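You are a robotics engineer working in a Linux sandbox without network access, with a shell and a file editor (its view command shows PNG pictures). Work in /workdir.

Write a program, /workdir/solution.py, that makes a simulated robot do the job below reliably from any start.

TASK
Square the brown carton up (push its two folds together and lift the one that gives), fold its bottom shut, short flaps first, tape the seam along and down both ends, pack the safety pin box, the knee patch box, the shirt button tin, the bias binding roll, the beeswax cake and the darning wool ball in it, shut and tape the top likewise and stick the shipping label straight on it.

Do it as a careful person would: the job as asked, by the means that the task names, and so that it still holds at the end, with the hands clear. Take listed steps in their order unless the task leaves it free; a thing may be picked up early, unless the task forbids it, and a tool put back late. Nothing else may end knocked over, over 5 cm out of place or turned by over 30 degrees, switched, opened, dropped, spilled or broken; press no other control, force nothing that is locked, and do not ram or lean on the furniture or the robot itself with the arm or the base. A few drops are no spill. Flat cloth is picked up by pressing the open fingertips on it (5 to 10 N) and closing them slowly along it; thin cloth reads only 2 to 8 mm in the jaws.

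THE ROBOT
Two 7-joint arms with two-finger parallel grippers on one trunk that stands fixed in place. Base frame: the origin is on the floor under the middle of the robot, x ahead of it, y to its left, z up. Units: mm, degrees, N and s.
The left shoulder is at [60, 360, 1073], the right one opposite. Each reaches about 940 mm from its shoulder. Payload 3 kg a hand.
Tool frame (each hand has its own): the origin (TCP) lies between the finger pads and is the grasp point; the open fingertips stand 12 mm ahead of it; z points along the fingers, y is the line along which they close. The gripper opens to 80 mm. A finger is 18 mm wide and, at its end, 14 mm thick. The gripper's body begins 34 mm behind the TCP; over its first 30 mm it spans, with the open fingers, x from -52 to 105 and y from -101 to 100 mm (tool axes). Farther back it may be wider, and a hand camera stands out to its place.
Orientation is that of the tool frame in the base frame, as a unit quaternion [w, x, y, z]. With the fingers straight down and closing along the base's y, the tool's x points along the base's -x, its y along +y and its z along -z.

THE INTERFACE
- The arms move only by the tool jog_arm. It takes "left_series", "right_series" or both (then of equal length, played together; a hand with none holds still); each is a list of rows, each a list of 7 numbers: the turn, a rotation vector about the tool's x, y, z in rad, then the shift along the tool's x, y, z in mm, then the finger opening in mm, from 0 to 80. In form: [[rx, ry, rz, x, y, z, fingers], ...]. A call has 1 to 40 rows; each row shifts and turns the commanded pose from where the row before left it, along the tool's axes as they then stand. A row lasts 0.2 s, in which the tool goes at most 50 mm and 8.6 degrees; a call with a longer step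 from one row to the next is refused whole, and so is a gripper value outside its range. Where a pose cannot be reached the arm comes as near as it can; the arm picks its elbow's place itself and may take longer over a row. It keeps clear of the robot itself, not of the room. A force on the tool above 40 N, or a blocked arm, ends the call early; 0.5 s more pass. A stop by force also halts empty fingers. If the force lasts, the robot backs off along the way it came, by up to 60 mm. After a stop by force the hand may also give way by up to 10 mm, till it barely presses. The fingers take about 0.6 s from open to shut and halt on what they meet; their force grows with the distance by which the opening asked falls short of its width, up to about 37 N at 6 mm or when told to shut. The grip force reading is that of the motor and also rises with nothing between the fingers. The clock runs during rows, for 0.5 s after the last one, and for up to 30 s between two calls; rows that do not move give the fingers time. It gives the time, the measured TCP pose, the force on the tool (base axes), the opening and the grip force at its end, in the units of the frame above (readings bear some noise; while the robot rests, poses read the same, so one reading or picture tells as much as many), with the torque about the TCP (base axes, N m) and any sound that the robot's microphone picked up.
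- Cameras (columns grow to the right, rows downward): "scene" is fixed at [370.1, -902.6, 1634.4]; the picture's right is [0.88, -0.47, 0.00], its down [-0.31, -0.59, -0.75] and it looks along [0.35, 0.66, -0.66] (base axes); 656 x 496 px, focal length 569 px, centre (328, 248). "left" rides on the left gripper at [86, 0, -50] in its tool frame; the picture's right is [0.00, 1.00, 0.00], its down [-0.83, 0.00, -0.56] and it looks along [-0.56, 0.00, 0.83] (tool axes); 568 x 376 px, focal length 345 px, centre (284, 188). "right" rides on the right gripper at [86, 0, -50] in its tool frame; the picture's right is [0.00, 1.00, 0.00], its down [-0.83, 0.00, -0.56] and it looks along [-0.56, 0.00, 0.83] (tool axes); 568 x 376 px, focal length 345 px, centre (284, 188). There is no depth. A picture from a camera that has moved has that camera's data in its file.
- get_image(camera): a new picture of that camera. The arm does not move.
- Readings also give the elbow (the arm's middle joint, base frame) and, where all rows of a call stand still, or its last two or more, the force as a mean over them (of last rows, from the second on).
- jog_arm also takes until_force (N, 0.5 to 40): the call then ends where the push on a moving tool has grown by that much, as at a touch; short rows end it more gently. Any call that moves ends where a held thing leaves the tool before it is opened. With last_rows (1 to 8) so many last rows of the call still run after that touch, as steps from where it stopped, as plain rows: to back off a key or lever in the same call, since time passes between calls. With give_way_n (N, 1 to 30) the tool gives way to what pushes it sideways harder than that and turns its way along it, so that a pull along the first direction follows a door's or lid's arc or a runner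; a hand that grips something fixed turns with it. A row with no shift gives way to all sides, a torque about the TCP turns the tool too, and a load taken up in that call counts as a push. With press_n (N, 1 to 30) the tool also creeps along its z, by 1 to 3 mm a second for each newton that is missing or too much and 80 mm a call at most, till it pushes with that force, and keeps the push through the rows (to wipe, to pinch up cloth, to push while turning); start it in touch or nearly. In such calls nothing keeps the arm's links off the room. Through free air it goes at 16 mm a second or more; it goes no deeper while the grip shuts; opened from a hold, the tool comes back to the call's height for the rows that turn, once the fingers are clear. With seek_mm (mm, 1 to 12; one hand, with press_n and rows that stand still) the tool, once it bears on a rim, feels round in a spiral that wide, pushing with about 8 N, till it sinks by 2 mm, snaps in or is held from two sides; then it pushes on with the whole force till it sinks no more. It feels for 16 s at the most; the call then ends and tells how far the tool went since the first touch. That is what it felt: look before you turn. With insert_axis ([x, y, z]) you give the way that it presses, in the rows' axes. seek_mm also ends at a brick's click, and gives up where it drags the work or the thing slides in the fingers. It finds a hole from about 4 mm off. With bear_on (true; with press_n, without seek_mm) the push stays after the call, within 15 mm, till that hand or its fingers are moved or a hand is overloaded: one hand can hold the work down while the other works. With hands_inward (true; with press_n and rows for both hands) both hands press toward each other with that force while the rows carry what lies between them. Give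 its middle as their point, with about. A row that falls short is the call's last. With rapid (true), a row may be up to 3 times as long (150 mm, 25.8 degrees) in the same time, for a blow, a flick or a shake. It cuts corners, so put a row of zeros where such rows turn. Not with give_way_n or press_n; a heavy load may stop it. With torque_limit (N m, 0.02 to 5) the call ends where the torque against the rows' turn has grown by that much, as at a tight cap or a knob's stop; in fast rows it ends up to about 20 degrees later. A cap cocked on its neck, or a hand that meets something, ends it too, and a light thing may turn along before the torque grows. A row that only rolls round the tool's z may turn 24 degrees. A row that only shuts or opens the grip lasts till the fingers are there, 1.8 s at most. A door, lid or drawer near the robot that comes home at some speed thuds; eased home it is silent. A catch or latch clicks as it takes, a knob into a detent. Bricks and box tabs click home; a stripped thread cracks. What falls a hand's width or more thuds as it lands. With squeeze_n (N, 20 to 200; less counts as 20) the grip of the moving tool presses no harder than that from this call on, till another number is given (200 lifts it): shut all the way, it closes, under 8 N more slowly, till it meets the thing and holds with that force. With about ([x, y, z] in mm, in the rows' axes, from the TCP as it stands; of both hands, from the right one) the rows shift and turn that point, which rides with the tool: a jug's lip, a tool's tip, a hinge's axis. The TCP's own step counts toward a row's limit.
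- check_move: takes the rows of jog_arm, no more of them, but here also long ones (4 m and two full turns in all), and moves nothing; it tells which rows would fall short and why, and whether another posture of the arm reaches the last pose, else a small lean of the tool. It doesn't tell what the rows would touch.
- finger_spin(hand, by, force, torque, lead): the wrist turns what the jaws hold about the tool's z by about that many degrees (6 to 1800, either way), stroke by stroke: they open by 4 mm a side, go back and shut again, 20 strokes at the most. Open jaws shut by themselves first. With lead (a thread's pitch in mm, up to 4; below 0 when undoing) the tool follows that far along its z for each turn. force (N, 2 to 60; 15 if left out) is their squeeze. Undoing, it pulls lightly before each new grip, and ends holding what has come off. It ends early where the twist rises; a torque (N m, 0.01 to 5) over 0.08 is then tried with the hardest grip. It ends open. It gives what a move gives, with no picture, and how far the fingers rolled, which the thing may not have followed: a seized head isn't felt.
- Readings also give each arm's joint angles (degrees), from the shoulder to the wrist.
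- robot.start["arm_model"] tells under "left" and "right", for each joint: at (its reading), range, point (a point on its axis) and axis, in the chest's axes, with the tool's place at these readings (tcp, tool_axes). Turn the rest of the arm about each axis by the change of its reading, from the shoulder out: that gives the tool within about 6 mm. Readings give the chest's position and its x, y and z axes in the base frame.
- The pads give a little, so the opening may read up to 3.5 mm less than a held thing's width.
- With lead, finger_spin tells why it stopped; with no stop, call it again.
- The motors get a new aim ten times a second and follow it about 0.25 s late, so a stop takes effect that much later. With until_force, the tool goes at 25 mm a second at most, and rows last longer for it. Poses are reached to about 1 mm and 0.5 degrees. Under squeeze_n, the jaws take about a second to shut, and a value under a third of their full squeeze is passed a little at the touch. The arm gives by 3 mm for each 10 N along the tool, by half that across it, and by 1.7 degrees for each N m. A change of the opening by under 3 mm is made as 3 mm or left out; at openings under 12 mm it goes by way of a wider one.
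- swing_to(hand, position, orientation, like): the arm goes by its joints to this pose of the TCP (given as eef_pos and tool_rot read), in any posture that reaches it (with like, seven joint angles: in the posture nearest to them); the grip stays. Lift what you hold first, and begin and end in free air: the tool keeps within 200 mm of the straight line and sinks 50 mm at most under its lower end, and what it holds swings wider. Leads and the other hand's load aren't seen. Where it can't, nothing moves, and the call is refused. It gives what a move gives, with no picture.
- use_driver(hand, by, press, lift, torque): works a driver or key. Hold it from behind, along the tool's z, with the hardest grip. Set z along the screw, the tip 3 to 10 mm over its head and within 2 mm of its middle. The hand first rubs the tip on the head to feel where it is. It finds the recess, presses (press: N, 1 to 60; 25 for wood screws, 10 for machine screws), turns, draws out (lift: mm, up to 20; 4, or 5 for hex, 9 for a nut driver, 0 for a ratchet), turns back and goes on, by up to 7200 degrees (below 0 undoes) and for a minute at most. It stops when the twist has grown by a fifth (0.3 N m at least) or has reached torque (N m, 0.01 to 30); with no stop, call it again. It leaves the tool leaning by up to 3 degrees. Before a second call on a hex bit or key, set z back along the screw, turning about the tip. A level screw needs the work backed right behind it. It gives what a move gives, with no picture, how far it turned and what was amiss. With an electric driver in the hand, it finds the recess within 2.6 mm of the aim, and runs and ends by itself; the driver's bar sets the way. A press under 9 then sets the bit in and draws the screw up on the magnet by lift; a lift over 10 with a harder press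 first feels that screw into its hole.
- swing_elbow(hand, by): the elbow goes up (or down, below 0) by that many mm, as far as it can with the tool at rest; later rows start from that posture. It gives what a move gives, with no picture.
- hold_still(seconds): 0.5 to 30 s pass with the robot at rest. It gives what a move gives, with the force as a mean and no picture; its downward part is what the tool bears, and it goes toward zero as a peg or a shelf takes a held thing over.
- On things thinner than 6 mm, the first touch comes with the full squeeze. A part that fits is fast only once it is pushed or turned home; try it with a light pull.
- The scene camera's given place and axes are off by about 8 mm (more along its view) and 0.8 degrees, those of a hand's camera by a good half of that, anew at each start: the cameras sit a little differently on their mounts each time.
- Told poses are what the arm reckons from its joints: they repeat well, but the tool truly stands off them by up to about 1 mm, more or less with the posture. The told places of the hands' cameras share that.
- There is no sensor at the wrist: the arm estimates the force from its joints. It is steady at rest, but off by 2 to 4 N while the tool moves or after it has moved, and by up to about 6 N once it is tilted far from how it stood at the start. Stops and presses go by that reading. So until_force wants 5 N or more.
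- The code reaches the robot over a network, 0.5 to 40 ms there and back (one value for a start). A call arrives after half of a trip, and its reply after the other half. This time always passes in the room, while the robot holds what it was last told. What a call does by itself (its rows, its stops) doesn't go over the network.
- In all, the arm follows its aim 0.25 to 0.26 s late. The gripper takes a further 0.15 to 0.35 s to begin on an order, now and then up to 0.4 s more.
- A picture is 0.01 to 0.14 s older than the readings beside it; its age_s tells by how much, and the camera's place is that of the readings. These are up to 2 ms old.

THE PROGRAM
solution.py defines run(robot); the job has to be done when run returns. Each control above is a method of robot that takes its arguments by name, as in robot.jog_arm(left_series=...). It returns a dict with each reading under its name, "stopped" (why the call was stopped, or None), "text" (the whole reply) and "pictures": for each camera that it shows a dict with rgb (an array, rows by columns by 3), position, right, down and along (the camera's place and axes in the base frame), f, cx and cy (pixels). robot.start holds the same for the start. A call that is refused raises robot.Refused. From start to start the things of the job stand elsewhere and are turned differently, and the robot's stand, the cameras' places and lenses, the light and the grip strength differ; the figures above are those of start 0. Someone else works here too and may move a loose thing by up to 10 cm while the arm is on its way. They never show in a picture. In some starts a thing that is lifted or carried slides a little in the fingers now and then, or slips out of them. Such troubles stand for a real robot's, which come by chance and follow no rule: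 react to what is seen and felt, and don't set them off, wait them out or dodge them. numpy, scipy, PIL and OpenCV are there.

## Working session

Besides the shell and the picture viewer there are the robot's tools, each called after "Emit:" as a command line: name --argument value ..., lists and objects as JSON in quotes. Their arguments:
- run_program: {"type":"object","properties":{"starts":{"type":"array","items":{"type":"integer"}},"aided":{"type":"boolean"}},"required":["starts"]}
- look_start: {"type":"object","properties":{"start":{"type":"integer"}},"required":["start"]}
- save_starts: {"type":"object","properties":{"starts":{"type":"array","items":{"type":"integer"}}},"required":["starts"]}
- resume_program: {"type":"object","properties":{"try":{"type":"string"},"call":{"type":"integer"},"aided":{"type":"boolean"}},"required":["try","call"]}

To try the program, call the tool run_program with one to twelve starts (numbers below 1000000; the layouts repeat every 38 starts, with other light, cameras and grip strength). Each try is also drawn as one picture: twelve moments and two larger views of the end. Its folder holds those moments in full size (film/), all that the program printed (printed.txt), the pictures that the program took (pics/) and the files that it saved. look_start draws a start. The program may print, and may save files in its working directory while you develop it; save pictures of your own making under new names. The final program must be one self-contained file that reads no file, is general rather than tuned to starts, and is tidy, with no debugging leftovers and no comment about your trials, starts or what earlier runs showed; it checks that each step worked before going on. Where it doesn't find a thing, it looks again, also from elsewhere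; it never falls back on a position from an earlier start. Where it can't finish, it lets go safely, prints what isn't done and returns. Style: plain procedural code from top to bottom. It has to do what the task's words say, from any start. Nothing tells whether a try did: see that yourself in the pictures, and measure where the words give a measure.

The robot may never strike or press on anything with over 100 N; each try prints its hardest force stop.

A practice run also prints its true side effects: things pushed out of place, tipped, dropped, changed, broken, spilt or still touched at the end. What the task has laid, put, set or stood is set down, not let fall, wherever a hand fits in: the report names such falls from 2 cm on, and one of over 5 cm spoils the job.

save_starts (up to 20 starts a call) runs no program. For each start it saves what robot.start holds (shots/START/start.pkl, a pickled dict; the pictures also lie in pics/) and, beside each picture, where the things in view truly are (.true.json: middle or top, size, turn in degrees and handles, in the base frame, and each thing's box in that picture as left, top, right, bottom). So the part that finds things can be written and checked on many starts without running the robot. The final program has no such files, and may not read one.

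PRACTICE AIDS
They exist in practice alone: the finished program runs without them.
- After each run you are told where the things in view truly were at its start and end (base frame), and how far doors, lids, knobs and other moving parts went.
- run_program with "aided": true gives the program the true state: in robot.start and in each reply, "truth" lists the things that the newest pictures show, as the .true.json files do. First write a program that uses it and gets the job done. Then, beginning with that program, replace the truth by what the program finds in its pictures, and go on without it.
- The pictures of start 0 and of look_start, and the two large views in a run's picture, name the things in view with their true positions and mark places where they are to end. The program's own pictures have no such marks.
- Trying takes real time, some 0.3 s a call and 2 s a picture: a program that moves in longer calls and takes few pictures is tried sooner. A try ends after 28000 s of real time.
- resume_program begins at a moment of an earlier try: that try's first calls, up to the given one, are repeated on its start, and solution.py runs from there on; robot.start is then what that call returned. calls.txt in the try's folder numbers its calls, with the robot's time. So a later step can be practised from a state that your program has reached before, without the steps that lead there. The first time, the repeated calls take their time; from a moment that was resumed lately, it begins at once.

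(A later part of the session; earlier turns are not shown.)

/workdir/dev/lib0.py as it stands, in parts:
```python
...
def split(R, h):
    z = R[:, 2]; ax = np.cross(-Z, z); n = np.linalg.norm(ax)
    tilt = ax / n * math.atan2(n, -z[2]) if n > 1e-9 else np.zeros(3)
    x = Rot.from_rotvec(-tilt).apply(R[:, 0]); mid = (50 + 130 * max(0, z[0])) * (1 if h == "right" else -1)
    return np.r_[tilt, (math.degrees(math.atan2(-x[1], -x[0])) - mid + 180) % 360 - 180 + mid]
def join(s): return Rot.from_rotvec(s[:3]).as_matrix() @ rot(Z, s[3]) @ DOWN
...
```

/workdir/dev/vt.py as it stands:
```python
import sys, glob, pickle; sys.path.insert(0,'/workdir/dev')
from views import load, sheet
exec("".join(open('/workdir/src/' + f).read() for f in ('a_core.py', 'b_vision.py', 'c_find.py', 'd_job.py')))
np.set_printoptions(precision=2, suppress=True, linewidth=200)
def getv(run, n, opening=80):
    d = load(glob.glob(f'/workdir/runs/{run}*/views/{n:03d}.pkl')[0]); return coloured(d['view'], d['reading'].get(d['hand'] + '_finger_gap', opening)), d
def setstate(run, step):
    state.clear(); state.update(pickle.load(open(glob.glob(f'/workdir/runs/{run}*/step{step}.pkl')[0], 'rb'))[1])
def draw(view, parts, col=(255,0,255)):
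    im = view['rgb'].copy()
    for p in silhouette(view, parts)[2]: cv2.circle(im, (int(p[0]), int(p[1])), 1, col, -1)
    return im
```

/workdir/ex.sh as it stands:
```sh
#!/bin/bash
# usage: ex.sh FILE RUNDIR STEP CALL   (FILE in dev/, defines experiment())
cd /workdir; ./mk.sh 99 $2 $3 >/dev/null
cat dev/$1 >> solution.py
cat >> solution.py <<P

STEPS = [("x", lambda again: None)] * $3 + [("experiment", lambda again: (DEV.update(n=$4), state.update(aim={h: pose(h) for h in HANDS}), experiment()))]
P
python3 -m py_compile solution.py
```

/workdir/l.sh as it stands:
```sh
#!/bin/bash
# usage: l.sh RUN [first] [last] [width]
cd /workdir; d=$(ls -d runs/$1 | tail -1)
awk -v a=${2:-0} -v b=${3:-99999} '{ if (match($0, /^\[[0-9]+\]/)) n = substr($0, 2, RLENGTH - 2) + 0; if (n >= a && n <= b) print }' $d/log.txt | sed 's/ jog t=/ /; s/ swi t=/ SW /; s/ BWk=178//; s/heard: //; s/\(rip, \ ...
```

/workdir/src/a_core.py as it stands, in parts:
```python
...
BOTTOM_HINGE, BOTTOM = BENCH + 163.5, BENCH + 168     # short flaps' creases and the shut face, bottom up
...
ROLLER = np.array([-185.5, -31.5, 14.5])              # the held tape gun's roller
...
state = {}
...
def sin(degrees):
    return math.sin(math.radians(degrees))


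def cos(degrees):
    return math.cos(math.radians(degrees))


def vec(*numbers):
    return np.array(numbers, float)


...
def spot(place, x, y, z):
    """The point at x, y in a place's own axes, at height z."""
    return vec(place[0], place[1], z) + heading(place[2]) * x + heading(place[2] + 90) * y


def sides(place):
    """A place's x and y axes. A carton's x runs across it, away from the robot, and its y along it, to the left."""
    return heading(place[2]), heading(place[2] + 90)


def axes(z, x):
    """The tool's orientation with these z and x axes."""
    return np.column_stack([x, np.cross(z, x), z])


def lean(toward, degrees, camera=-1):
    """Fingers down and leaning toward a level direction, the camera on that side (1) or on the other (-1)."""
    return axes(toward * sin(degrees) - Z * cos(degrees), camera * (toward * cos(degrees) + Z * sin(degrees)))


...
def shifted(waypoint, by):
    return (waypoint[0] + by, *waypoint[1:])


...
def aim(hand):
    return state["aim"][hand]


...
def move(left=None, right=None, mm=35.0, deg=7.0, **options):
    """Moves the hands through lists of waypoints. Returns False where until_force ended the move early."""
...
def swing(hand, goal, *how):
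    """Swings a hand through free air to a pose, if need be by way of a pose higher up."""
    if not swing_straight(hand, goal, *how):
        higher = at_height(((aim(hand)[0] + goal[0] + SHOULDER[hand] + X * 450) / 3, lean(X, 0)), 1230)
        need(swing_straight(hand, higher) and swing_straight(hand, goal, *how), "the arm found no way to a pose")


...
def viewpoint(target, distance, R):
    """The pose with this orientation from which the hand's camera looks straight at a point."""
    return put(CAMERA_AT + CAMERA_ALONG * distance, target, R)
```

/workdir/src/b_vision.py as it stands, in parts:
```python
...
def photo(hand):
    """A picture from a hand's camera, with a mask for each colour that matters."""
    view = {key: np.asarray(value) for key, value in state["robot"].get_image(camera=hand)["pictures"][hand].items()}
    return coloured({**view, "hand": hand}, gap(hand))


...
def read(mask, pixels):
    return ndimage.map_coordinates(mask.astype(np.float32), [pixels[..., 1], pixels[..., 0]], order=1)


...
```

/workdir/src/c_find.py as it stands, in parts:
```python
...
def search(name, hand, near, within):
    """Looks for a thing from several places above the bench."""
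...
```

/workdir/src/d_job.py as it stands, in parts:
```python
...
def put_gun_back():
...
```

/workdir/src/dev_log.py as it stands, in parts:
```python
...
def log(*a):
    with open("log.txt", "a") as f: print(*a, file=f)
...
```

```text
truly, parts that move: brown carton back bottom flap turns from 90 (shut) to 0 (open) degrees: 0 at the start, -9.6 to 90.3 on the way, 90 at the end; brown carton back wall turns from 90 (shut) to 0 (open) degrees: 178 at the start, 89.7 to 178 on the way, 90 at the end; brown carton front bottom flap turns from 90 (shut) to 0 (open) degrees: 0 at the start, -6.2 to 90.3 on the way, 90 at the end; brown carton left bottom flap turns from 90 (shut) to 0 (open) degrees: 0 at the start, 0 to 90 on the way, 89.7 at the end; brown carton left wall turns from 90 (shut) to 0 (open) degrees: 2 at the start, 2 to 90.4 on the way, 90 at the end; brown carton back top flap turns from 90 (shut) to 0 (open) degrees: 0 at the start, -109 to 90.3 on the way, 90.3 at the end; brown carton front top flap turns from 90 (shut) to 0 (open) degrees: 0 at the start, -109.3 to 90.3 on the way, 90.3 at the end; brown carton left top flap turns from 90 (shut) to 0 (open) degrees: 0 at the start, -47.2 to 90 on the way, 90 at the end
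ALL DONE

start 74: the program ran to its end; ended at 735 s after 347 calls; force stops 2, the hardest at 160 N; side effects: kit label feed is still touched; kit box back top is still touched; kit box front top is still touched; picture: runs/093_start74/film.png
truly, at the start (base frame, mm): brown carton middle [535.0, 40.0, 882.0], turned -90.0 degrees; safety pin box middle [489.0, 251.0, 896.0], turned 14.0 degrees; brown carton inside top [495.0, 40.0, 958.0], turned -90.0 degrees; knee patch box middle [579.0, 268.0, 898.0], turned 6.0 degrees; shirt button tin middle [670.0, 284.0, 897.0], turned 14.0 degrees; bias binding roll middle [472.0, 342.0, 899.0], turned 6.0 degrees; beeswax cake middle [563.0, 358.0, 896.0], turned 14.0 degrees; darning wool ball middle [653.0, 375.0, 901.0], turned 6.0 degrees; shipping label middle [484.0, -460.0, 955.0], turned -90.0 degrees; order tray middle [571.0, 313.0, 887.0], turned 10.0 degrees; rubber stamp middle [570.0, 610.0, 919.0], turned -90.0 degrees; repair ticket middle [470.0, 610.0, 881.0], turned -90.0 degrees; brown carton back bottom flap middle [451.0, -110.0, 891.0], turned to 0.0 degrees (shut 90.0, open 0.0); brown carton back wall middle [535.0, -110.0, 891.0], turned to 178.0 degrees (shut 90.0, open 0.0); brown carton front bottom flap middle [451.0, 40.0, 882.0], turned to 0.0 degrees (shut 90.0, open 0.0); brown carton right bottom flap middle [455.0, -145.0, 884.0], turned to -0.0 degrees (shut 90.0, open 0.0)
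truly, at the end (base frame, mm): brown carton middle [671.0, 12.0, 927.0], turned -82.0 degrees; shipping label middle [484.0, -460.0, 955.0], turned -90.0 degrees; brown carton left top flap middle [585.0, 75.0, 969.0], turned to 89.5 degrees (shut 90.0, open 0.0); brown carton left wall middle [580.0, 113.0, 927.0], turned to 90.0 degrees (shut 90.0, open 0.0); brown carton front top flap middle [634.0, 7.0, 975.0], turned to 87.4 degrees (shut 90.0, open 0.0); brown carton back top flap middle [557.0, -3.0, 975.0], turned to 87.7 degrees (shut 90.0, open 0.0); teal tape gun middle [569.0, -363.0, 909.0], turned -1.0 degrees; label feeder middle [510.0, -460.0, 917.0], turned -90.0 degrees; brown carton right top flap middle [605.0, -71.0, 969.0], turned to 89.5 degrees (shut 90.0, open 0.0); brown carton right wall middle [610.0, -109.0, 927.0], turned to 90.0 degrees (shut 90.0, open 0.0); order tray middle [571.0, 313.0, 887.0], turned 10.0 degrees; paste dauber middle [950.0, 220.0, 909.0], turned 90.0 degrees; paste pot middle [960.0, 300.0, 894.0], turned -90.0 degrees
truly, parts that move: brown carton back bottom flap turns from 90 (shut) to 0 (open) degrees: 0 at the start, -10.5 to 90.3 on the way, 90 at the end; brown carton back wall turns from 90 (shut) to 0 (open) degrees: 178 at the start, 89.6 to 178 on the way, 90 at the end; brown carton front bottom flap turns from 90 (shut) to 0 (open) degrees: 0 at the start, -7 to 90.3 on the way, 90 at the end; brown carton right bottom flap turns from 90 (shut) to 0 (open) degrees: -0 at the start, -0 to 90 on the way, 89.7 at the end; brown carton right wall turns from 90 (shut) to 0 (open) degrees: 2 at the start, 2 to 90.4 on the way, 90 at the end; brown carton left bottom flap turns from 90 (shut) to 0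 (open) degrees: 0 at the start, 0 to 90 on the way, 89.7 at the end; brown carton left wall turns from 90 (shut) to 0 (open) degrees: 2 at the start, 2 to 90.4 on the way, 90 at the end; gummed tape dispenser lever turns from 0 (shut) to 65 (open) degrees: -0 at the start, -0 to -0 on the way, -0 at the end
Once more: a hand met something.
TROUBLE in taping the top a hand met something with the tape gun

start 110: the program ran to its end; ended at 262 s after 125 calls; force stops 1, the hardest at 44 N; side effects: kit box front bottom is still touched; picture: runs/093_start110/film.png
truly, at the start (base frame, mm): brown carton middle [707.0, -126.0, 882.0], turned -100.0 degrees; safety pin box middle [656.0, 89.0, 896.0], turned 6.0 degrees; brown carton inside top [668.0, -119.0, 958.0], turned -100.0 degrees; knee patch box middle [748.0, 92.0, 898.0], turned -2.0 degrees; shirt button tin middle [840.0, 95.0, 897.0], turned 6.0 degrees; bias binding roll middle [653.0, 181.0, 899.0], turned -2.0 degrees; beeswax cake middle [745.0, 184.0, 896.0], turned 6.0 degrees; darning wool ball middle [837.0, 187.0, 901.0], turned -2.0 degrees; shipping label middle [641.0, -643.0, 955.0], turned -74.0 degrees; brown carton back bottom flap middle [598.0, -259.0, 891.0], turned to 0.0 degrees (shut 90.0, open 0.0); brown carton right bottom flap middle [596.0, -294.0, 884.0], turned to -0.0 degrees (shut 90.0, open 0.0); brown carton back wall middle [681.0, -274.0, 891.0], turned to 178.0 degrees (shut 90.0, open 0.0); brown carton right wall middle [674.0, -309.0, 884.0], turned to 2.0 degrees (shut 90.0, open 0.0); brown carton back top flap middle [763.0, -288.0, 891.0], turned to 0.0 degrees (shut 90.0, open 0.0); brown carton front bottom flap middle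 [624.0, -112.0, 882.0], turned to 0.0 degrees (shut 90.0, open 0.0); brown carton left bottom flap middle [634.0, -78.0, 888.0], turned to 0.0 degrees (shut 90.0, open 0.0)
truly, at the end (base frame, mm): brown carton middle [615.0, -104.0, 1006.0], turned -88.0 degrees; shipping label middle [641.0, -643.0, 955.0], turned -74.0 degrees; brown carton back bottom flap middle [775.0, -105.0, 1082.0], turned to -3.6 degrees (shut 90.0, open 0.0); brown carton right bottom flap middle [699.0, -180.0, 1055.0], turned to 73.3 degrees (shut 90.0, open 0.0); brown carton left bottom flap middle [689.0, -30.0, 1035.0], turned to 103.8 degrees (shut 90.0, open 0.0); brown carton front bottom flap middle [631.0, -103.0, 1087.0], turned to 18.9 degrees (shut 90.0, open 0.0); brown carton back wall middle [769.0, -105.0, 998.0], turned to 92.8 degrees (shut 90.0, open 0.0); brown carton right wall middle [696.0, -216.0, 1002.0], turned to 87.1 degrees (shut 90.0, open 0.0); brown carton right top flap middle [692.0, -216.0, 922.0], turned to 0.4 degrees (shut 90.0, open 0.0); brown carton left top flap middle [684.0, 7.0, 922.0], turned to -0.6 degrees (shut 90.0, open 0.0); brown carton front top flap middle [611.0, -104.0, 922.0], turned to -0.3 degrees (shut 90.0, open 0.0); order tray middle [746.0, 138.0, 887.0], turned 2.0 degrees; teal tape gun middle [774.0, -470.0, 909.0], turned 1.0 degrees; packing table top center drawer middle [791.0, -200.0, 677.0], slid to 0.0 (shut 0.0, open 288.0)
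truly, parts that move: brown carton back bottom flap turns from 90 (shut) to 0 (open) degrees: 0 at the start, -11.8 to 0 on the way, -3.6 at the end; brown carton right bottom flap turns from 90 (shut) to 0 (open) degrees: -0 at the start, -0 to 78.4 on the way, 73.3 at the end; brown carton back wall turns from 90 (shut) to 0 (open) degrees: 178 at the start, 90.8 to 178 on the way, 92.8 at the end; brown carton right wall turns from 90 (shut) to 0 (open) degrees: 2 at the start, 2 to 89.2 on the way, 87.1 at the end; brown carton back top flap turns from 90 (shut) to 0 (open) degrees: 0 at the start, 0 to 0 on the way, 0 at the end; brown carton front bottom flap turns from 90 (shut) to 0 (open) degrees: 0 at the start, -7.2 to 18.9 on the way, 18.9 at the end; brown carton left bottom flap turns from 90 (shut) to 0 (open) degrees: 0 at the start, 0 to 103.8 on the way, 103.8 at the end; brown carton left wall turns from 90 (shut) to 0 (open) degrees: 2 at the start, 2 to 87.4 on the way, 87.2 at the end
Once more: a hand met something.
TROUBLE in folding the bottom a pose was out of reach
```

```bash
cd /workdir; ./l.sh 093_start74 | grep -E "====|find tape|find label" | cut -c1-120; ./l.sh 093_start74 318 347 230
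```

```text
==== 0 finding the things call 0 cpu 0 0
   find tape gun None true None
   find tape gun [ 5.598e+02 -3.182e+02  3.000e-01] true None
   find label [ 484.  -460.2   -0. ] true None
==== 1 squaring the carton up call 31 cpu 10 [535.3 -34.8   0. ]
==== 2 standing it on end call 58 cpu 14 [ 6.484e+02 -4.380e+01  5.000e-01]
==== 3 folding the bottom call 67 cpu 16 [600.    0.9   5.7]
==== 4 taping the bottom call 96 cpu 17 [ 6.056e+02 -1.000e-01  5.600e+00]
   find tape gun [ 5.601e+02 -3.181e+02 -1.000e-01] true None
==== 5 laying it on its side call 138 cpu 20 [593.9  -2.3  11.6]
==== 6 standing it upright call 162 cpu 22 [653.7   6.3   5.7]
==== 7 opening the short flaps call 175 cpu 25 [600.    0.9   5.7]
==== 8 turning it for packing call 184 cpu 27 [ 6.008e+02 -3.000e-01  5.600e+00]
==== 9 opening the long flaps call 196 cpu 28 [630.  -59.1  55. ]
==== 10 packing call 210 cpu 29 [629.  -59.6  54.8]
==== 11 raising the long flaps call 291 cpu 39 [629.  -59.6  54.8]
==== 12 folding the top call 300 cpu 40 [629.  -59.7  54.8]
==== 13 taping the top call 335 cpu 47 [599.6   1.2   6.2]
   find tape gun [ 5.694e+02 -3.618e+02 -5.000e-01] true None
   find tape gun [ 569.3 -361.3   -0.9] true None
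[318] fold_shut:992 677 |l 522,9,1036.1 F=0.7,-0.7,-1.2 g=30.2 |r 610,-94,993.8 F=0.9,1.7,9.1 g=60.2
[319] fold_shut:995 681 |l 626,147,1000.0 F=-0.8,-0.1,-1.2 g=79.5 |r 610,-94,992.4 F=-0.1,1.4,7.1 g=60.2
[320] fold_shut:996 690 |l 642,12,1006.8 F=-1.2,3.5,1.8 g=79.8
[321] fold_shut:996 691 |l 643,7,991.0 F=-0.6,2.3,5.1 g=79.8
[322] fold_shut:998 694 |r 616,-156,1020.6 F=-0.9,0.0,-2.4 g=60.2
[323] fold_shut:999 696 |r 526,-104,1031.0 F=-0.5,0.0,-1.6 g=50.4
[324] pinch:866 697 |r 526,-104,1031.3 F=-0.9,0.3,-1.3 g=3.4
[325] fold_shut:1001 702 |r 583,-98,1005.6 F=-0.7,-0.4,-0.7 g=3.4
[326] fold_shut:1002 704 |l 624,53,1076.7 F=-0.3,-0.9,-2.0 g=79.5
[327] fold_shut:1003 707 |l 664,7,1043.9 F=0.8,-0.6,-0.5 g=79.5
[328] fold_shut:1004 714 |l 585,74,1024.1 F=1.7,1.9,0.5 g=52.1
[329] fold_shut:1005 715 |r 582,-98,1005.2 F=-0.8,-0.8,-1.7 g=14.3
[330] fold_shut:1006 719 |r 582,-303,1142.3 F=0.2,0.3,0.4 g=79.8
[331] hold_seam:964 721 |l 585,74,991.2 F=0.2,-0.2,8.8 g=35.3
[332] bear_down:950 722 |l 586,74,989.8 F=0.2,-0.5,8.7 g=35.3
[333] bear_down:950 723 |l 586,74,989.5 F=0.2,-2.6,11.0 g=35.3
[334] bear_down:950 724 |l 586,74,989.4 F=-0.5,-0.7,11.9 g=35.3
[335] bear_down:950 724 |l 585,74,989.2 F=-0.6,-2.4,13.2 g=35.3
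==== 13 taping the top call 335 cpu 47 [599.6   1.2   6.2]
[336] views_of_carton:700 SW 726 |l 585,74,989.1 F=-0.7,-2.1,14.0 g=35.3 |r 618,-204,1204.1 F=0.9,0.4,0.1 g=79.8 q=5,2,8,97,10,80,-84
[337] views_of_carton:701 photo right
[338] views_of_carton:700 SW 728 |l 585,74,989.1 F=-0.4,0.2,12.7 g=35.3 |r 466,-157,1203.6 F=0.8,0.0,-0.7 g=79.8 q=24,-25,1,127,5,68,-26
[339] views_of_carton:701 photo right
   fit shut [599.6   1.2   6.2] -> [594.9   0.8   8.1] shear 89.6 share 0.91 [88. 88. 90. 88.]
[340] take_gun:1104 SW 730 |l 585,74,989.0 F=-1.2,0.4,14.2 g=35.3 |r 515,-336,1113.6 F=-0.2,0.7,0.9 g=79.8 q=18,-18,-13,131,-4,67,7
[341] has_moved:587 photo right
   find tape gun [ 5.694e+02 -3.618e+02 -5.000e-01] true None
[342] take_gun:1104 SW 732 |l 585,74,989.0 F=-1.1,0.2,13.6 g=35.3 |r 524,-379,1113.7 F=0.6,-0.6,-0.6 g=79.8 q=25,-18,-25,130,-8,67,5
[343] has_moved:587 photo right
   find tape gun [ 569.3 -361.3   -0.9] true None
[344] take_gun:1108 735 |l 586,75,991.2 F=-2.3,-2.9,5.8 g=35.8 |r 524,-378,967.4 F=0.8,-1.0,-0.6 g=39.8 <stopped in row 5 (right hand): the force on the tool passed its limit at 160 N (the readings are from after the stop)>
TROUBLE a hand met something with the tape gun ['do:1494', 'tape_top:1466']
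```

```bash
cd /workdir; ./l.sh 093_start64 92 120 200; echo; ./l.sh 093_start67 98 120 200; echo; ./l.sh 093_start66 | tail -8
```

```text
[92] bear_down:950 200 |l 598,61,1063.8 F=4.5,-0.7,8.3 g=35.0
[93] bear_down:950 201 |l 598,61,1063.0 F=4.8,-0.6,8.8 g=35.0
[94] bear_down:950 202 |l 599,60,1062.8 F=5.0,-1.3,11.1 g=35.0
[95] bear_down:950 202 |l 599,61,1062.8 F=4.9,-1.4,11.7 g=35.0
[96] bear_down:950 203 |l 598,61,1062.6 F=3.7,-1.9,12.8 g=35.0
==== 4 taping the bottom call 96 cpu 15 [615.  -11.5   4.4]
[97] views_of_carton:700 SW 205 |l 599,61,1062.6 F=2.4,-1.6,14.1 g=35.0 |r 633,-217,1253.7 F=-0.2,-0.2,-0.2 g=79.9 q=8,6,2,86,10,88,-84
[98] views_of_carton:701 photo right
[99] views_of_carton:700 SW 207 |l 599,61,1062.6 F=4.7,0.9,15.3 g=35.0 |r 483,-169,1253.2 F=0.3,-0.6,0.0 g=79.9 q=22,-23,0,118,5,76,-28
[100] views_of_carton:701 photo right
   fit bottom up [615.  -11.5   4.4] -> [601.2 -18.3  11.7] shear 89.9 share 0.90 [93. 88. 91. 88.]
[101] take_gun:1104 SW 210 |l 599,61,1062.6 F=3.1,-0.3,15.1 g=35.0 |r 665,-437,1113.0 F=-0.6,-1.3,0.5 g=79.9 q=-6,9,-1,100,0,70,-7
[102] has_moved:587 photo right
   find tape gun [ 7.107e+02 -4.182e+02 -5.000e-01] true None
[103] take_gun:1108 212 |l 598,61,1062.6 F=3.0,-1.3,14.0 g=35.0 |r 666,-436,958.8 F=0.0,-0.8,0.2 g=39.9
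[104] take_gun:1109 214 |l 599,61,1062.6 F=3.3,-1.5,14.5 g=35.0 |r 665,-436,923.3 F=0.6,-0.5,-0.6 g=39.9
[105] take_gun:1110 215 |l 599,61,1062.6 F=3.7,-1.2,14.0 g=35.0 |r 665,-436,923.5 F=-0.2,-0.6,-0.7 g=21.8
[106] take_gun:1113 217 |l 599,61,1062.6 F=3.3,-0.6,14.3 g=35.0 |r 665,-436,1053.1 F=0.0,-0.4,-5.2 g=21.8
[107] run_tape:1153 224 |l 599,61,1062.6 F=3.2,-2.0,13.3 g=35.0 |r 616,-162,1195.0 F=-3.3,2.3,-3.3 g=21.8 TIGHT r j5=-159
[108] press:1146 225 |l 599,61,1062.6 F=3.4,-2.0,13.3 g=35.0 |r 614,-151,1194.7 F=-2.5,0.6,-2.8 g=21.8 TIGHT r j5=-157
[109] press:1146 226 |l 599,61,1062.6 F=3.5,-1.8,13.2 g=35.0 |r 613,-149,1194.9 F=-1.7,0.9,-2.6 g=21.8 TIGHT r j5=-156
[110] press:1146 227 |l 599,61,1062.6 F=3.0,-1.9,13.6 g=35.0 |r 613,-147,1195.0 F=-2.1,2.1,-3.1 g=21.8 TIGHT r j5=-156
[111] press:1146 227 |l 598,61,1062.6 F=2.4,-1.0,13.5 g=35.0 |r 613,-144,1194.0 F=-1.8,-1.1,-1.7 g=21.8 TIGHT r j5=-156
[112] press:1146 228 |l 598,61,1062.6 F=2.3,-0.9,13.4 g=35.0 |r 613,-144,1194.2 F=-2.0,-1.6,-1.3 g=21.8 TIGHT r j5=-155
[113] run_tape:1156 233 |l 599,61,1062.6 F=3.5,-2.5,12.8 g=35.0 |r 608,-122,1256.4 F=-2.1,0.9,-2.0 g=21.8
TROUBLE the tape did not take on the right wall ['do:1494', 'tape_bottom:1420', 'tape_seam:1231', 'run_tape:1157']

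[98] views_of_carton:701 photo right
   fit bottom up [622.7  48.    9.9] -> [613.7  40.   16.1] shear 89.9 share 0.96 [89. 88. 91. 88.]
[99] take_gun:1104 SW 199 |l 599,118,1063.1 F=1.3,-0.8,12.2 g=34.9 |r 671,-287,1113.2 F=0.5,0.0,-0.4 g=80.0 q=6,10,0,99,-0,71,8
[100] has_moved:587 photo right
   find tape gun [ 715.8 -268.6   -1.8] true None
[101] take_gun:1108 201 |l 598,119,1063.1 F=1.1,-1.1,12.0 g=34.9 |r 670,-285,959.2 F=-0.7,0.3,0.9 g=39.9
[102] take_gun:1109 203 |l 599,118,1063.1 F=1.3,-1.1,12.0 g=34.9 |r 670,-285,923.4 F=0.9,-1.3,0.4 g=39.9
[103] take_gun:1110 204 |l 599,118,1063.1 F=1.1,-1.3,12.5 g=34.9 |r 670,-285,923.8 F=-0.1,-0.1,0.6 g=21.8
[104] take_gun:1113 206 |l 599,118,1063.1 F=0.9,-2.0,13.0 g=34.9 |r 670,-286,1054.1 F=0.0,-0.6,-3.6 g=21.8
[105] run_tape:1153 214 |l 599,118,1063.1 F=1.6,-1.3,12.6 g=34.9 |r 639,-103,1195.2 F=-0.7,-2.2,-4.2 g=21.8 TIGHT r j5=-159
[106] press:1146 215 |l 599,118,1063.1 F=1.5,-1.2,12.5 g=34.9 |r 636,-93,1194.6 F=0.6,-2.0,-5.5 g=21.8 TIGHT r j5=-157
[107] press:1146 215 |l 599,118,1063.1 F=1.6,-1.2,12.5 g=34.9 |r 635,-89,1194.7 F=0.0,-1.3,-4.8 g=21.8 TIGHT r j5=-157
[108] press:1146 216 |l 599,119,1063.1 F=0.7,-0.2,12.6 g=34.9 |r 634,-86,1194.1 F=-0.2,-4.7,-3.5 g=21.8 TIGHT r j5=-156
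[109] press:1146 217 |l 598,119,1062.9 F=0.3,0.5,12.3 g=34.9 |r 634,-84,1194.4 F=0.6,-5.5,-4.3 g=21.8 TIGHT r j5=-156
[110] press:1146 218 |l 598,119,1062.9 F=-0.1,0.7,12.6 g=34.9 |r 634,-84,1194.6 F=1.6,-5.5,-3.5 g=21.8 TIGHT r j5=-156
[111] run_tape:1156 222 |l 599,118,1062.9 F=1.5,-1.3,12.8 g=35.1 |r 627,-61,1256.6 F=-0.5,-1.5,-6.4 g=21.8
TROUBLE the tape did not take on the right wall ['do:1494', 'tape_bottom:1420', 'tape_seam:1231', 'run_tape:1157']

[8] look_down:571 SW 19 |r 519,-420,1270.4 F=-0.4,-2.1,0.5 g=80.0 q=-5,-36,-3,136,4,46,-190
[9] look_down:572 photo right
[10] look_down:571 SW 22 |r 719,-71,1270.3 F=-0.8,-1.5,-0.4 g=80.0 q=21,12,7,84,-20,54,-146
[11] look_down:572 photo right
[12] look_down:571 SW 25 |r 520,-70,1270.1 F=0.6,0.2,0.0 g=80.0 q=38,-18,-0,119,-25,54,-132
[13] look_down:572 photo right
[14] park:308 SW 30 |r 420,-430,1230.3 F=1.9,1.0,1.0 g=80.0 q=-11,-34,0,128,0,86,-11
TROUBLE no posture reaches a pose ['do:1494', 'find_things:1401', 'survey:661', 'calibrate:638', 'swing:302', 'swing_straight:296']
```

```bash
cd /workdir; for r in runs/091_start27 runs/092_* runs/093_*; do python3 - $r <<'E'
import sys, re
L = open(sys.argv[1] + '/log.txt').read().split('\n')
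for i, l in enumerate(L):
    if 'run_tape' in l and i + 1 < len(L) and 'press' in L[i + 1] and 'take_gun' in L[i - 1]:
        j = i + 1
        while 'press' in L[j]: j += 1
        f = lambda s: re.search(r'\|r (\S+) F=(\S+)', s).groups()
        fit = [x for x in L[:i] if 'fit ' in x][-1]
        print(sys.argv[1][5:], re.search(r'-> (\[.*?\])', fit).group(1).split()[-1], ' '.join(f"{f(s)[0].split(',')[1]}:{f(s)[1].split(',')[1]}" for s in L[i:j]), '|', f(L[j])[1], L[j].count('rip'), 'TIGHT' in L[i])
E
done
```

```text
091_start27 11.2] -187:4.2 -177:3.1 -174:3.9 -170:1.8 -169:0.6 | 0.0,4.7,0.3 2 True
092_start42 10.4] -176:3.8 -164:2.9 -162:2.1 -159:0.3 | -0.9,3.1,-5.5 1 True
092_start42 6.9] -166:1.6 -155:1.9 -151:2.5 -148:-0.4 -147:-1.8 -145:-2.4 | -1.4,3.4,-4.9 1 True
092_start45 12.8] -159:-3.9 -148:-3.5 -145:-4.4 -142:-6.1 -141:-6.9 -139:-7.5 -139:-7.9 | -0.7,-3.8,-4.8 2 True
092_start45 7.4] -159:-3.0 -148:-4.0 -145:-3.1 -142:-3.0 -139:-4.7 -136:-6.3 -135:-6.9 | -0.1,-2.5,-4.4 1 True
092_start48 11.5] -150:0.2 -139:-0.2 -136:-1.1 -134:-2.4 -133:-3.2 -132:-3.6 | -2.4,-1.6,-5.2 1 True
092_start48 7.9] -146:0.1 -135:-0.8 -132:0.3 -128:-1.7 -126:-2.9 -125:-3.8 | -3.8,-0.4,-5.9 3 True
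092_start50 11.8] -146:-2.5 -136:-3.7 -134:-2.8 -131:-5.1 -130:-6.0 -129:-6.9 | -0.5,-3.2,-2.0 1 True
092_start50 8.2] -146:-3.1 -135:-3.8 -132:-3.7 -129:-4.0 -127:-5.5 -125:-7.4 | -2.4,-3.2,-1.7 1 True
092_start51 9.8] -159:0.3 -148:0.2 -144:-0.5 -142:-2.7 -141:-3.6 | -1.1,-0.3,-3.6 2 True
092_start51 5.7] -160:0.4 -149:0.8 -145:-0.2 -141:0.1 -138:-2.1 -137:-3.9 | -1.5,-0.8,-3.9 1 False
092_start52 12.1] -150:-1.8 -139:-2.2 -136:-1.2 -133:-4.6 -132:-5.7 | 0.3,-2.5,-2.1 2 True
092_start52 7.7] -148:-1.2 -137:-1.3 -133:-1.9 -131:-2.0 -128:-3.9 -127:-5.0 | -1.1,-1.7,-0.9 2 True
092_start53 11.9] -148:2.0 -138:0.7 -135:1.0 -132:-0.7 -131:-1.4 -130:-2.1 | -0.4,1.5,-6.2 1 True
092_start53 7.9] -146:1.9 -136:1.6 -132:0.9 -130:0.6 -128:-1.6 -127:-1.7 | 0.0,2.0,-6.1 2 True
092_start55 10.9] -163:-1.3 -152:-0.7 -148:-2.1 -145:-3.1 -144:-4.7 -143:-5.2 | 1.4,-1.1,-1.9 1 True
092_start55 6.5] -158:-0.1 -148:-0.2 -144:-0.8 -141:-1.7 -139:-3.2 -138:-4.2 | 2.5,-0.8,-1.5 2 True
093_start57 7.3] -190:1.0 -180:2.4 -176:0.1 -174:-0.8 -172:-3.1 | 1.7,2.0,-1.9 1 True
093_start57 3.2] -191:0.7 -181:0.1 -177:0.6 -174:-0.5 -172:-2.4 -170:-2.8 -170:-3.9 | 3.3,2.2,-2.5 2 False
093_start59 10.2] -170:-0.2 -160:-0.1 -156:-1.9 -154:-3.0 -153:-3.3 -152:-3.8 -151:-3.5 -150:-5.5 | 2.0,-0.6,-2.8 1 True
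093_start61 14.3] -126:-4.7 -116:-5.6 -113:-5.5 -110:-7.5 -110:-8.6 | 0.7,-5.3,-3.9 2 True
093_start61 9.8] -121:-6.2 -110:-6.2 -106:-5.8 -103:-6.5 -100:-9.3 -100:-10.5 | 2.5,-5.5,-4.8 1 True
093_start63 8.1] -160:1.7 -149:1.6 -146:0.0 -144:-1.5 -143:-2.2 | 1.1,1.7,-5.6 2 False
093_start64 11.7] -162:2.3 -151:0.6 -149:0.9 -147:2.1 -144:-1.1 -144:-1.6 | -2.1,0.9,-2.0 0 True
093_start67 16.1] -103:-2.2 -93:-2.0 -89:-1.3 -86:-4.7 -84:-5.5 -84:-5.5 | -0.5,-1.5,-6.4 0 True
093_start68 9.8] -162:-1.9 -151:-3.8 -148:-3.6 -147:-4.9 -145:-6.2 | -0.5,-4.1,-3.1 1 True
093_start68 6.9] -156:-3.5 -145:-3.4 -141:-3.3 -138:-4.8 -136:-6.0 -134:-6.8 -133:-6.8 -133:-7.7 | -2.5,-3.7,-3.2 1 False
093_start70 10.7] -149:-0.1 -138:0.3 -135:0.3 -132:-3.7 -131:-3.1 -130:-4.1 | -0.7,-0.8,-4.6 1 True
093_start73 13.3] -148:-5.7 -137:-6.4 -135:-6.6 -132:-8.8 -131:-9.2 | -1.6,-6.5,-5.1 1 True
093_start73 7.9] -145:-6.1 -134:-5.4 -131:-5.0 -128:-8.3 -126:-8.7 -125:-8.7 -124:-9.0 -122:-9.3 -122:-9.8 | -1.7,-4.8,-4.9 1 True
093_start74 11.6] -147:-0.7 -137:-0.8 -133:-0.8 -130:-2.6 -128:-4.2 | 1.1,-0.3,-5.0 1 True
```

```bash
cd /workdir; ls runs/093_start64/pics | tail -4; python3 - <<'E'
import cv2, glob, numpy as np
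ims = []
for r in ('64', '67'):
    fs = sorted(glob.glob(f'/workdir/runs/093_start{r}/pics/*.png'))[-3:]
    ims.append(np.hstack([cv2.resize(cv2.imread(f), (656, 496) if 'scene' in f else (749, 496)) for f in fs]))
cv2.imwrite('/tmp/m.png', np.vstack(ims))
E
```

```text
142_left.json
142_left.png
143_right.json
143_right.png
```

View /tmp/m.png

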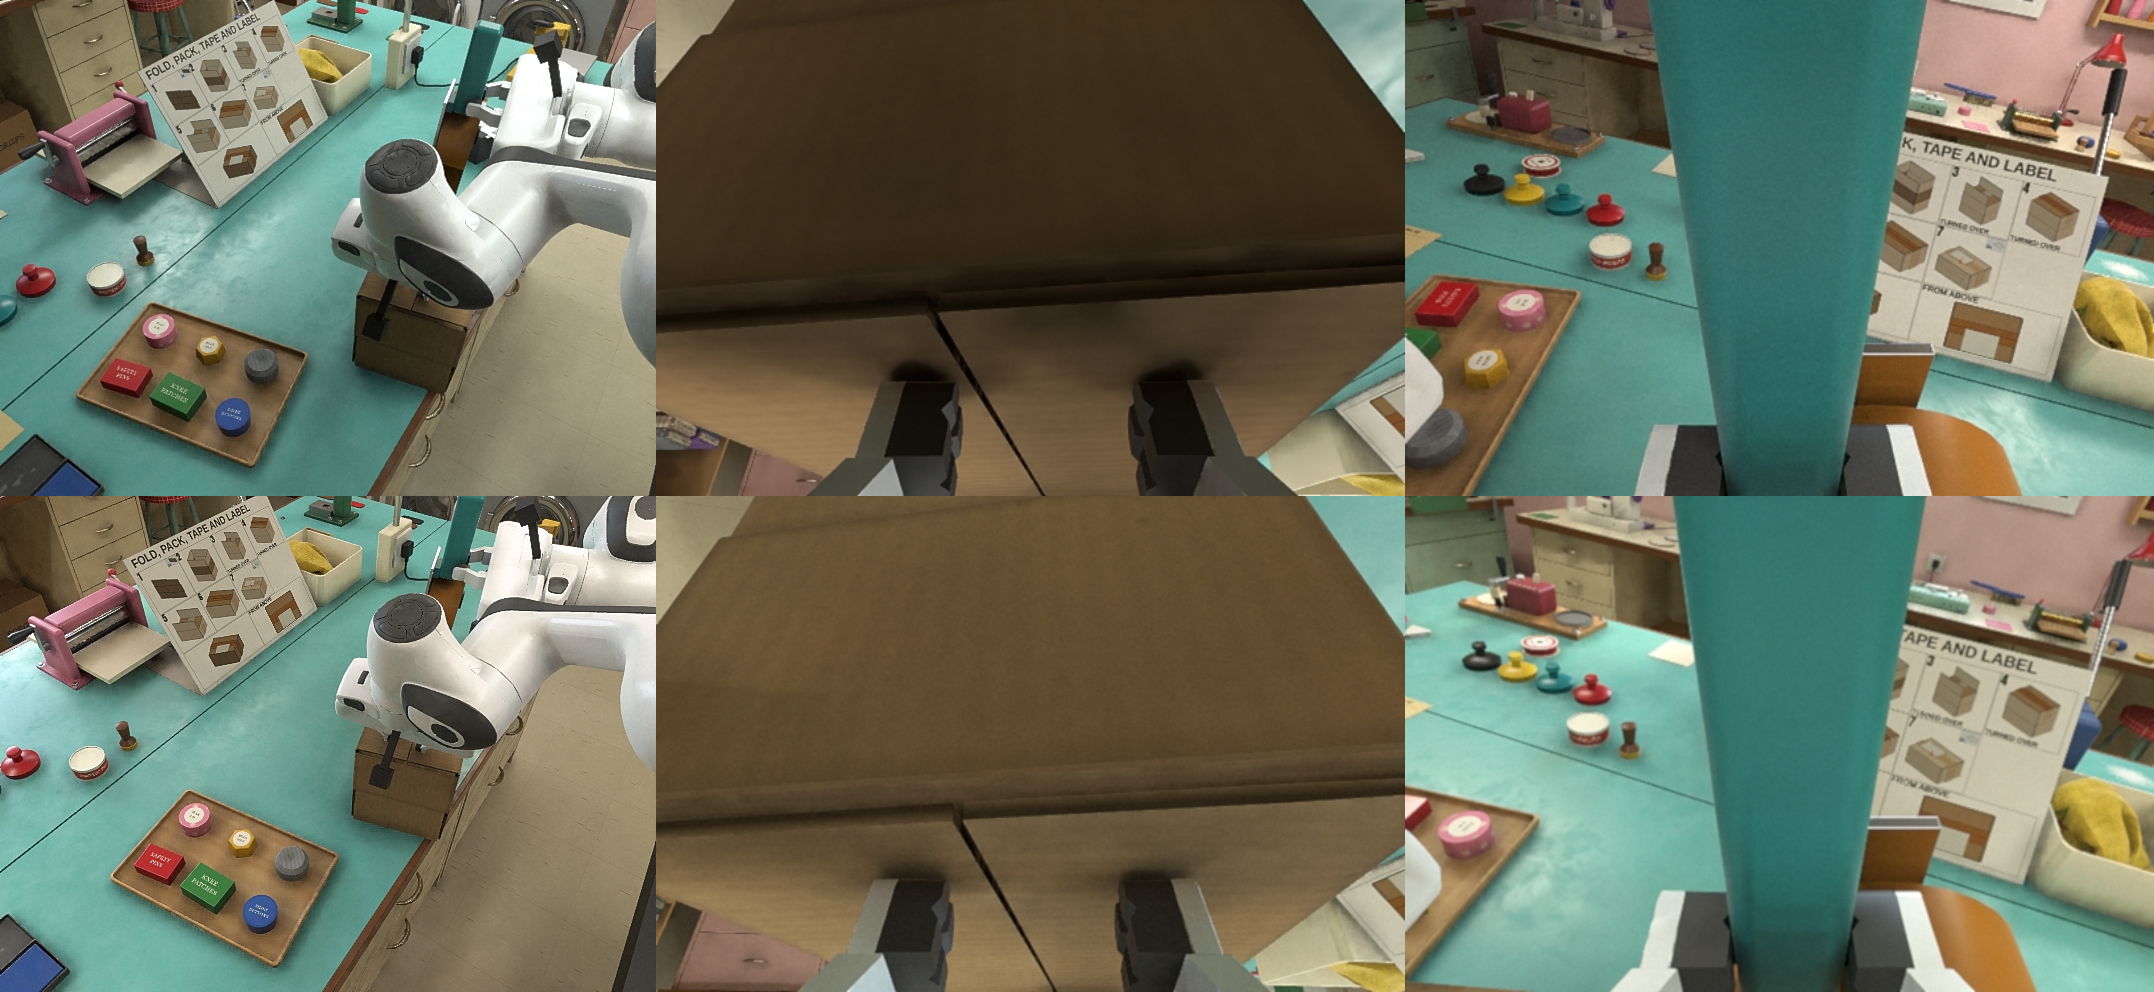

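```bash
cd /workdir; ls runs/093_start64 runs/093_start64/film; python3 - <<'E'
import cv2, glob, numpy as np
ims = [cv2.imread(f'/workdir/runs/093_start{r}/film.png') for r in ('64', '67')]
print(ims[0].shape)
cv2.imwrite('/tmp/m.png', np.vstack([i[int(i.shape[0] * .55):] for i in ims]))
E
grep -h "run_tape\|press" runs/093_start61/log.txt | head -32 | cut -c1-10,60-260
```

```text
runs/093_start64:
calls.txt
film
film.png
log.txt
pics
printed.txt
solution.py
step0.pkl
step1.pkl
step2.pkl
step3.pkl
step4.pkl
truth.pkl
views

runs/093_start64/film:
00_0s.png
01_17s.png
02_32s.png
03_51s.png
04_75s.png
05_87s.png
06_109s.png
07_127s.png
08_154s.png
09_184s.png
10_207s.png
11_233s.png
(1000, 1280, 3)
[104] run_11.7 g=34.8 |r 614,-126,1195.2 F=0.6,-4.7,-5.7 g=22.0 TIGHT r j5=-158
[105] pres7 g=34.8 |r 611,-116,1195.1 F=1.0,-5.6,-3.6 g=22.0 TIGHT r j5=-157
[106] pres7 g=34.8 |r 611,-113,1195.7 F=0.9,-5.5,-3.4 g=22.0 TIGHT r j5=-156
[107] pres2 g=34.8 |r 610,-110,1195.1 F=1.8,-7.5,-3.9 g=22.0 TIGHT r j5=-155
[108] pres7 g=34.8 |r 610,-110,1195.0 F=2.0,-8.6,-4.8 g=22.0 TIGHT r j5=-155
[109] run_11.8 g=34.8 |r 604,-87,1257.2 F=0.7,-5.3,-3.9 g=22.0 <heard: rip, rip>
[110] pres1 g=34.8 |r 604,-87,1251.0 F=1.6,-5.7,1.8 g=22.0 <heard: rip>
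[111] run_11.3 g=34.8 |r 599,-66,1251.2 F=1.5,-4.5,2.1 g=22.0 <heard: rip>
[112] run_-0.7 g=35.7 |r 599,-65,1251.2 F=-1.1,-4.8,3.9 g=22.0
[113] run_-1.2 g=35.7 |r 599,-65,1251.1 F=-0.5,-5.8,3.3 g=22.0 q=17,5,-27,93,6,62,-11
[114] run_1.6 g=22.0 <heard: rip, rip, rip, rip, rip, rip>
[115] run_0.6 g=22.0 <heard: rip>
[116] run_0.6 g=19.7
[117] run_1.0 g=19.7
[122] run_4.2 g=19.4 |r 500,320,1075.4 F=3.3,-5.2,-5.8 g=22.0
[123] pres g=19.4 |r 501,312,1078.9 F=-0.8,2.2,-2.7 g=22.0 <heard: rip>
[124] pres g=19.4 |r 503,303,1091.0 F=0.5,1.3,-5.4 g=22.0 <heard: rip>
[125] pres g=19.4 |r 507,290,1101.8 F=0.4,2.8,-3.5 g=22.0 <heard: rip>
[126] run_3.8 g=19.4 |r 505,300,1101.3 F=1.4,-4.5,-3.8 g=22.0
[127] run_,-0.5 g=19.7 |r 506,300,1101.0 F=1.1,-3.7,-5.4 g=22.0
[128] run_-5.9 g=22.0 <heard: snap>
[129] run_,-0.9 g=22.0
[323] run_3.9 g=35.4 |r 609,-121,1121.9 F=1.9,-6.2,-4.4 g=22.0 TIGHT r j5=-155
[324] pres g=35.4 |r 607,-110,1121.9 F=0.0,-6.2,-3.6 g=22.0
[325] pres g=35.4 |r 606,-106,1121.6 F=2.2,-5.8,-4.0 g=22.0
[326] pres g=35.4 |r 605,-103,1121.7 F=1.9,-6.5,-4.5 g=22.0 <heard: rip>
[327] pres g=35.4 |r 605,-100,1121.2 F=2.8,-9.3,-4.4 g=22.0
[328] pres g=35.4 |r 604,-100,1121.5 F=2.7,-10.5,-4.4 g=22.0
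[329] run_4.3 g=35.4 |r 601,-77,1183.0 F=2.5,-5.5,-4.8 g=22.0 <heard: rip>
[330] pres g=35.4 |r 600,-77,1176.8 F=1.4,-3.6,0.7 g=22.0 <heard: rip>
[331] pres g=35.4 |r 600,-77,1176.8 F=1.1,-3.8,3.1 g=22.0
[332] run_4.0 g=35.4 |r 597,-54,1177.1 F=0.8,-6.9,4.2 g=22.0 <heard: rip>
```

View /tmp/m.png

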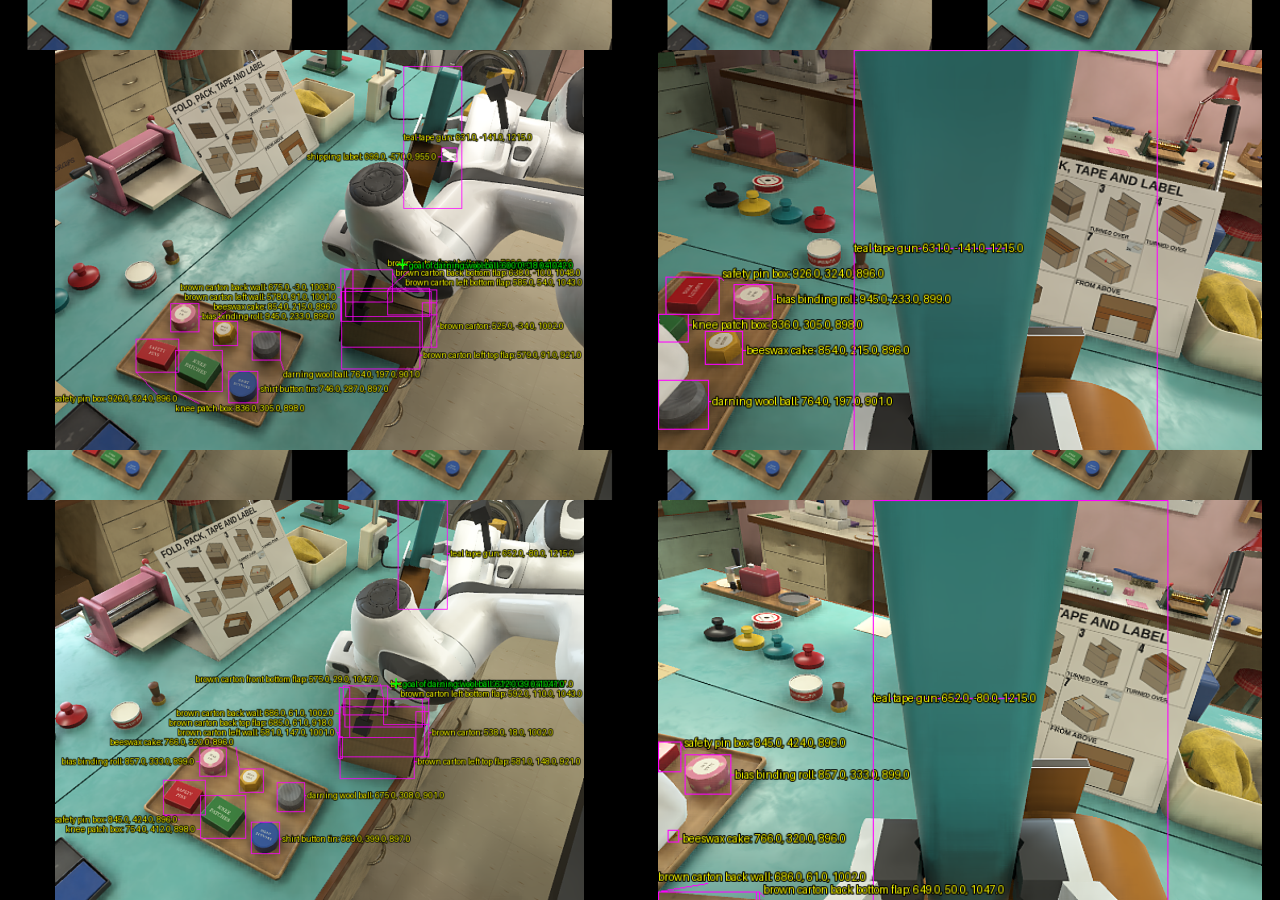

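```bash
cd /workdir; cat > /tmp/t.py <<'E'
import sys, re, glob; sys.path.insert(0,'/workdir/dev')
from vt import *
for r in ['runs/091_start27'] + sorted(glob.glob('runs/09[23]_*')):
    L = open(r + '/log.txt').read().split('\n')
    for i, l in enumerate(L):
        if 'run_tape' in l and i + 1 < len(L) and 'press' in L[i + 1] and 'take_gun' in L[i - 1]:
            j = i + 1
            while 'press' in L[j]: j += 1
            P = lambda s: np.array([float(v) for v in re.search(r'\|r (\S+) F', s).group(1).split(',')])
            box = np.array([float(v) for v in re.search(r'-> \[(.*?)\]', [x for x in L[:i] if 'fit ' in x][-1]).group(1).split()])
            across, along = sides(box); R = axes(across, along * cos(81) + Z * sin(81))
            a = lambda s: (P(s) + R @ ROLLER - spot(box, 0, 0, 0)) @ along
            print(r[5:], f"yaw {box[2]:5.1f} press end {a(L[j-1]):.1f} after {a(L[j]):.1f} rips {L[j].count('rip')} {sum(x.count('rip') for x in L[i:j])}", 'g', re.findall(r'g=(\S+)', L[j-1])[-1])
E
python3 /tmp/t.py
cat > dev/e50.py <<'E'

def experiment():
    box = vec(601.2, -18.3, 11.7); state["gun's home"] = vec(710.7, -418.2, -0.5); state["opening"]["right"] = 0; state["opening"]["left"] = 36
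    move(right=[shifted(aim("right"), Z * 30)])
    put_gun_back()
    swing("right", viewpoint(spot(box, 0, -113, BOTTOM - 20), 220, lean(sides(box)[1], 80, 1))); photo("right")
E
./ex.sh e50.py 093_start64 4 113; cat runs/093_start64/calls.txt | tail -6 | cut -c1-100
```

```text
091_start27 yaw  11.2 press end -124.1 after -102.7 rips 2 0 g 21.9
092_start42 yaw  10.4 press end -126.0 after -104.6 rips 1 0 g 21.8
092_start42 yaw   6.9 press end -120.9 after -98.7 rips 1 1 g 21.8
092_start45 yaw  12.8 press end -121.5 after -98.0 rips 2 0 g 22.0
092_start45 yaw   7.4 press end -117.9 after -95.7 rips 1 1 g 22.0
092_start48 yaw  11.5 press end -123.6 after -101.3 rips 1 1 g 22.0
092_start48 yaw   7.9 press end -121.6 after -98.2 rips 3 0 g 22.0
092_start50 yaw  11.8 press end -123.4 after -101.1 rips 1 1 g 21.8
092_start50 yaw   8.2 press end -120.7 after -98.3 rips 1 1 g 21.8
092_start51 yaw   9.8 press end -123.4 after -101.2 rips 2 0 g 22.0
092_start51 yaw   5.7 press end -119.2 after -96.1 rips 1 1 g 22.0
092_start52 yaw  12.1 press end -123.8 after -100.3 rips 2 0 g 21.8
092_start52 yaw   7.7 press end -120.4 after -98.4 rips 2 0 g 21.8
092_start53 yaw  11.9 press end -123.4 after -99.6 rips 1 1 g 21.9
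092_start53 yaw   7.9 press end -122.2 after -100.0 rips 2 0 g 21.9
092_start55 yaw  10.9 press end -122.7 after -99.2 rips 1 1 g 21.8
092_start55 yaw   6.5 press end -121.1 after -97.9 rips 2 0 g 21.8
093_start57 yaw   7.3 press end -123.3 after -100.1 rips 1 1 g 22.0
093_start57 yaw   3.2 press end -119.7 after -96.6 rips 2 1 g 22.0
093_start59 yaw  10.2 press end -121.3 after -98.9 rips 1 1 g 22.0
093_start61 yaw  14.3 press end -125.3 after -101.5 rips 2 0 g 22.0
093_start61 yaw   9.8 press end -120.3 after -97.2 rips 1 1 g 22.0
093_start63 yaw   8.1 press end -125.0 after -102.7 rips 2 0 g 21.8
093_start64 yaw  11.7 press end -123.4 after -100.8 rips 0 0 g 21.8
093_start67 yaw  16.1 press end -122.7 after -98.6 rips 0 0 g 21.8
093_start68 yaw   9.8 press end -125.4 after -104.0 rips 1 0 g 21.8
093_start68 yaw   6.9 press end -119.1 after -94.9 rips 1 1 g 21.8
093_start70 yaw  10.7 press end -123.2 after -99.9 rips 1 1 g 21.9
093_start73 yaw  13.3 press end -125.1 after -102.5 rips 1 1 g 21.9
093_start73 yaw   7.9 press end -118.0 after -93.8 rips 1 1 g 22.2
093_start74 yaw  11.6 press end -123.3 after -101.7 rips 1 1 g 21.8
111 227.4 s jog_arm
112 228.2 s jog_arm
113 232.7 s jog_arm
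114 232.7 s get_image
115 232.8 s get_image
116 232.8 s get_image
```

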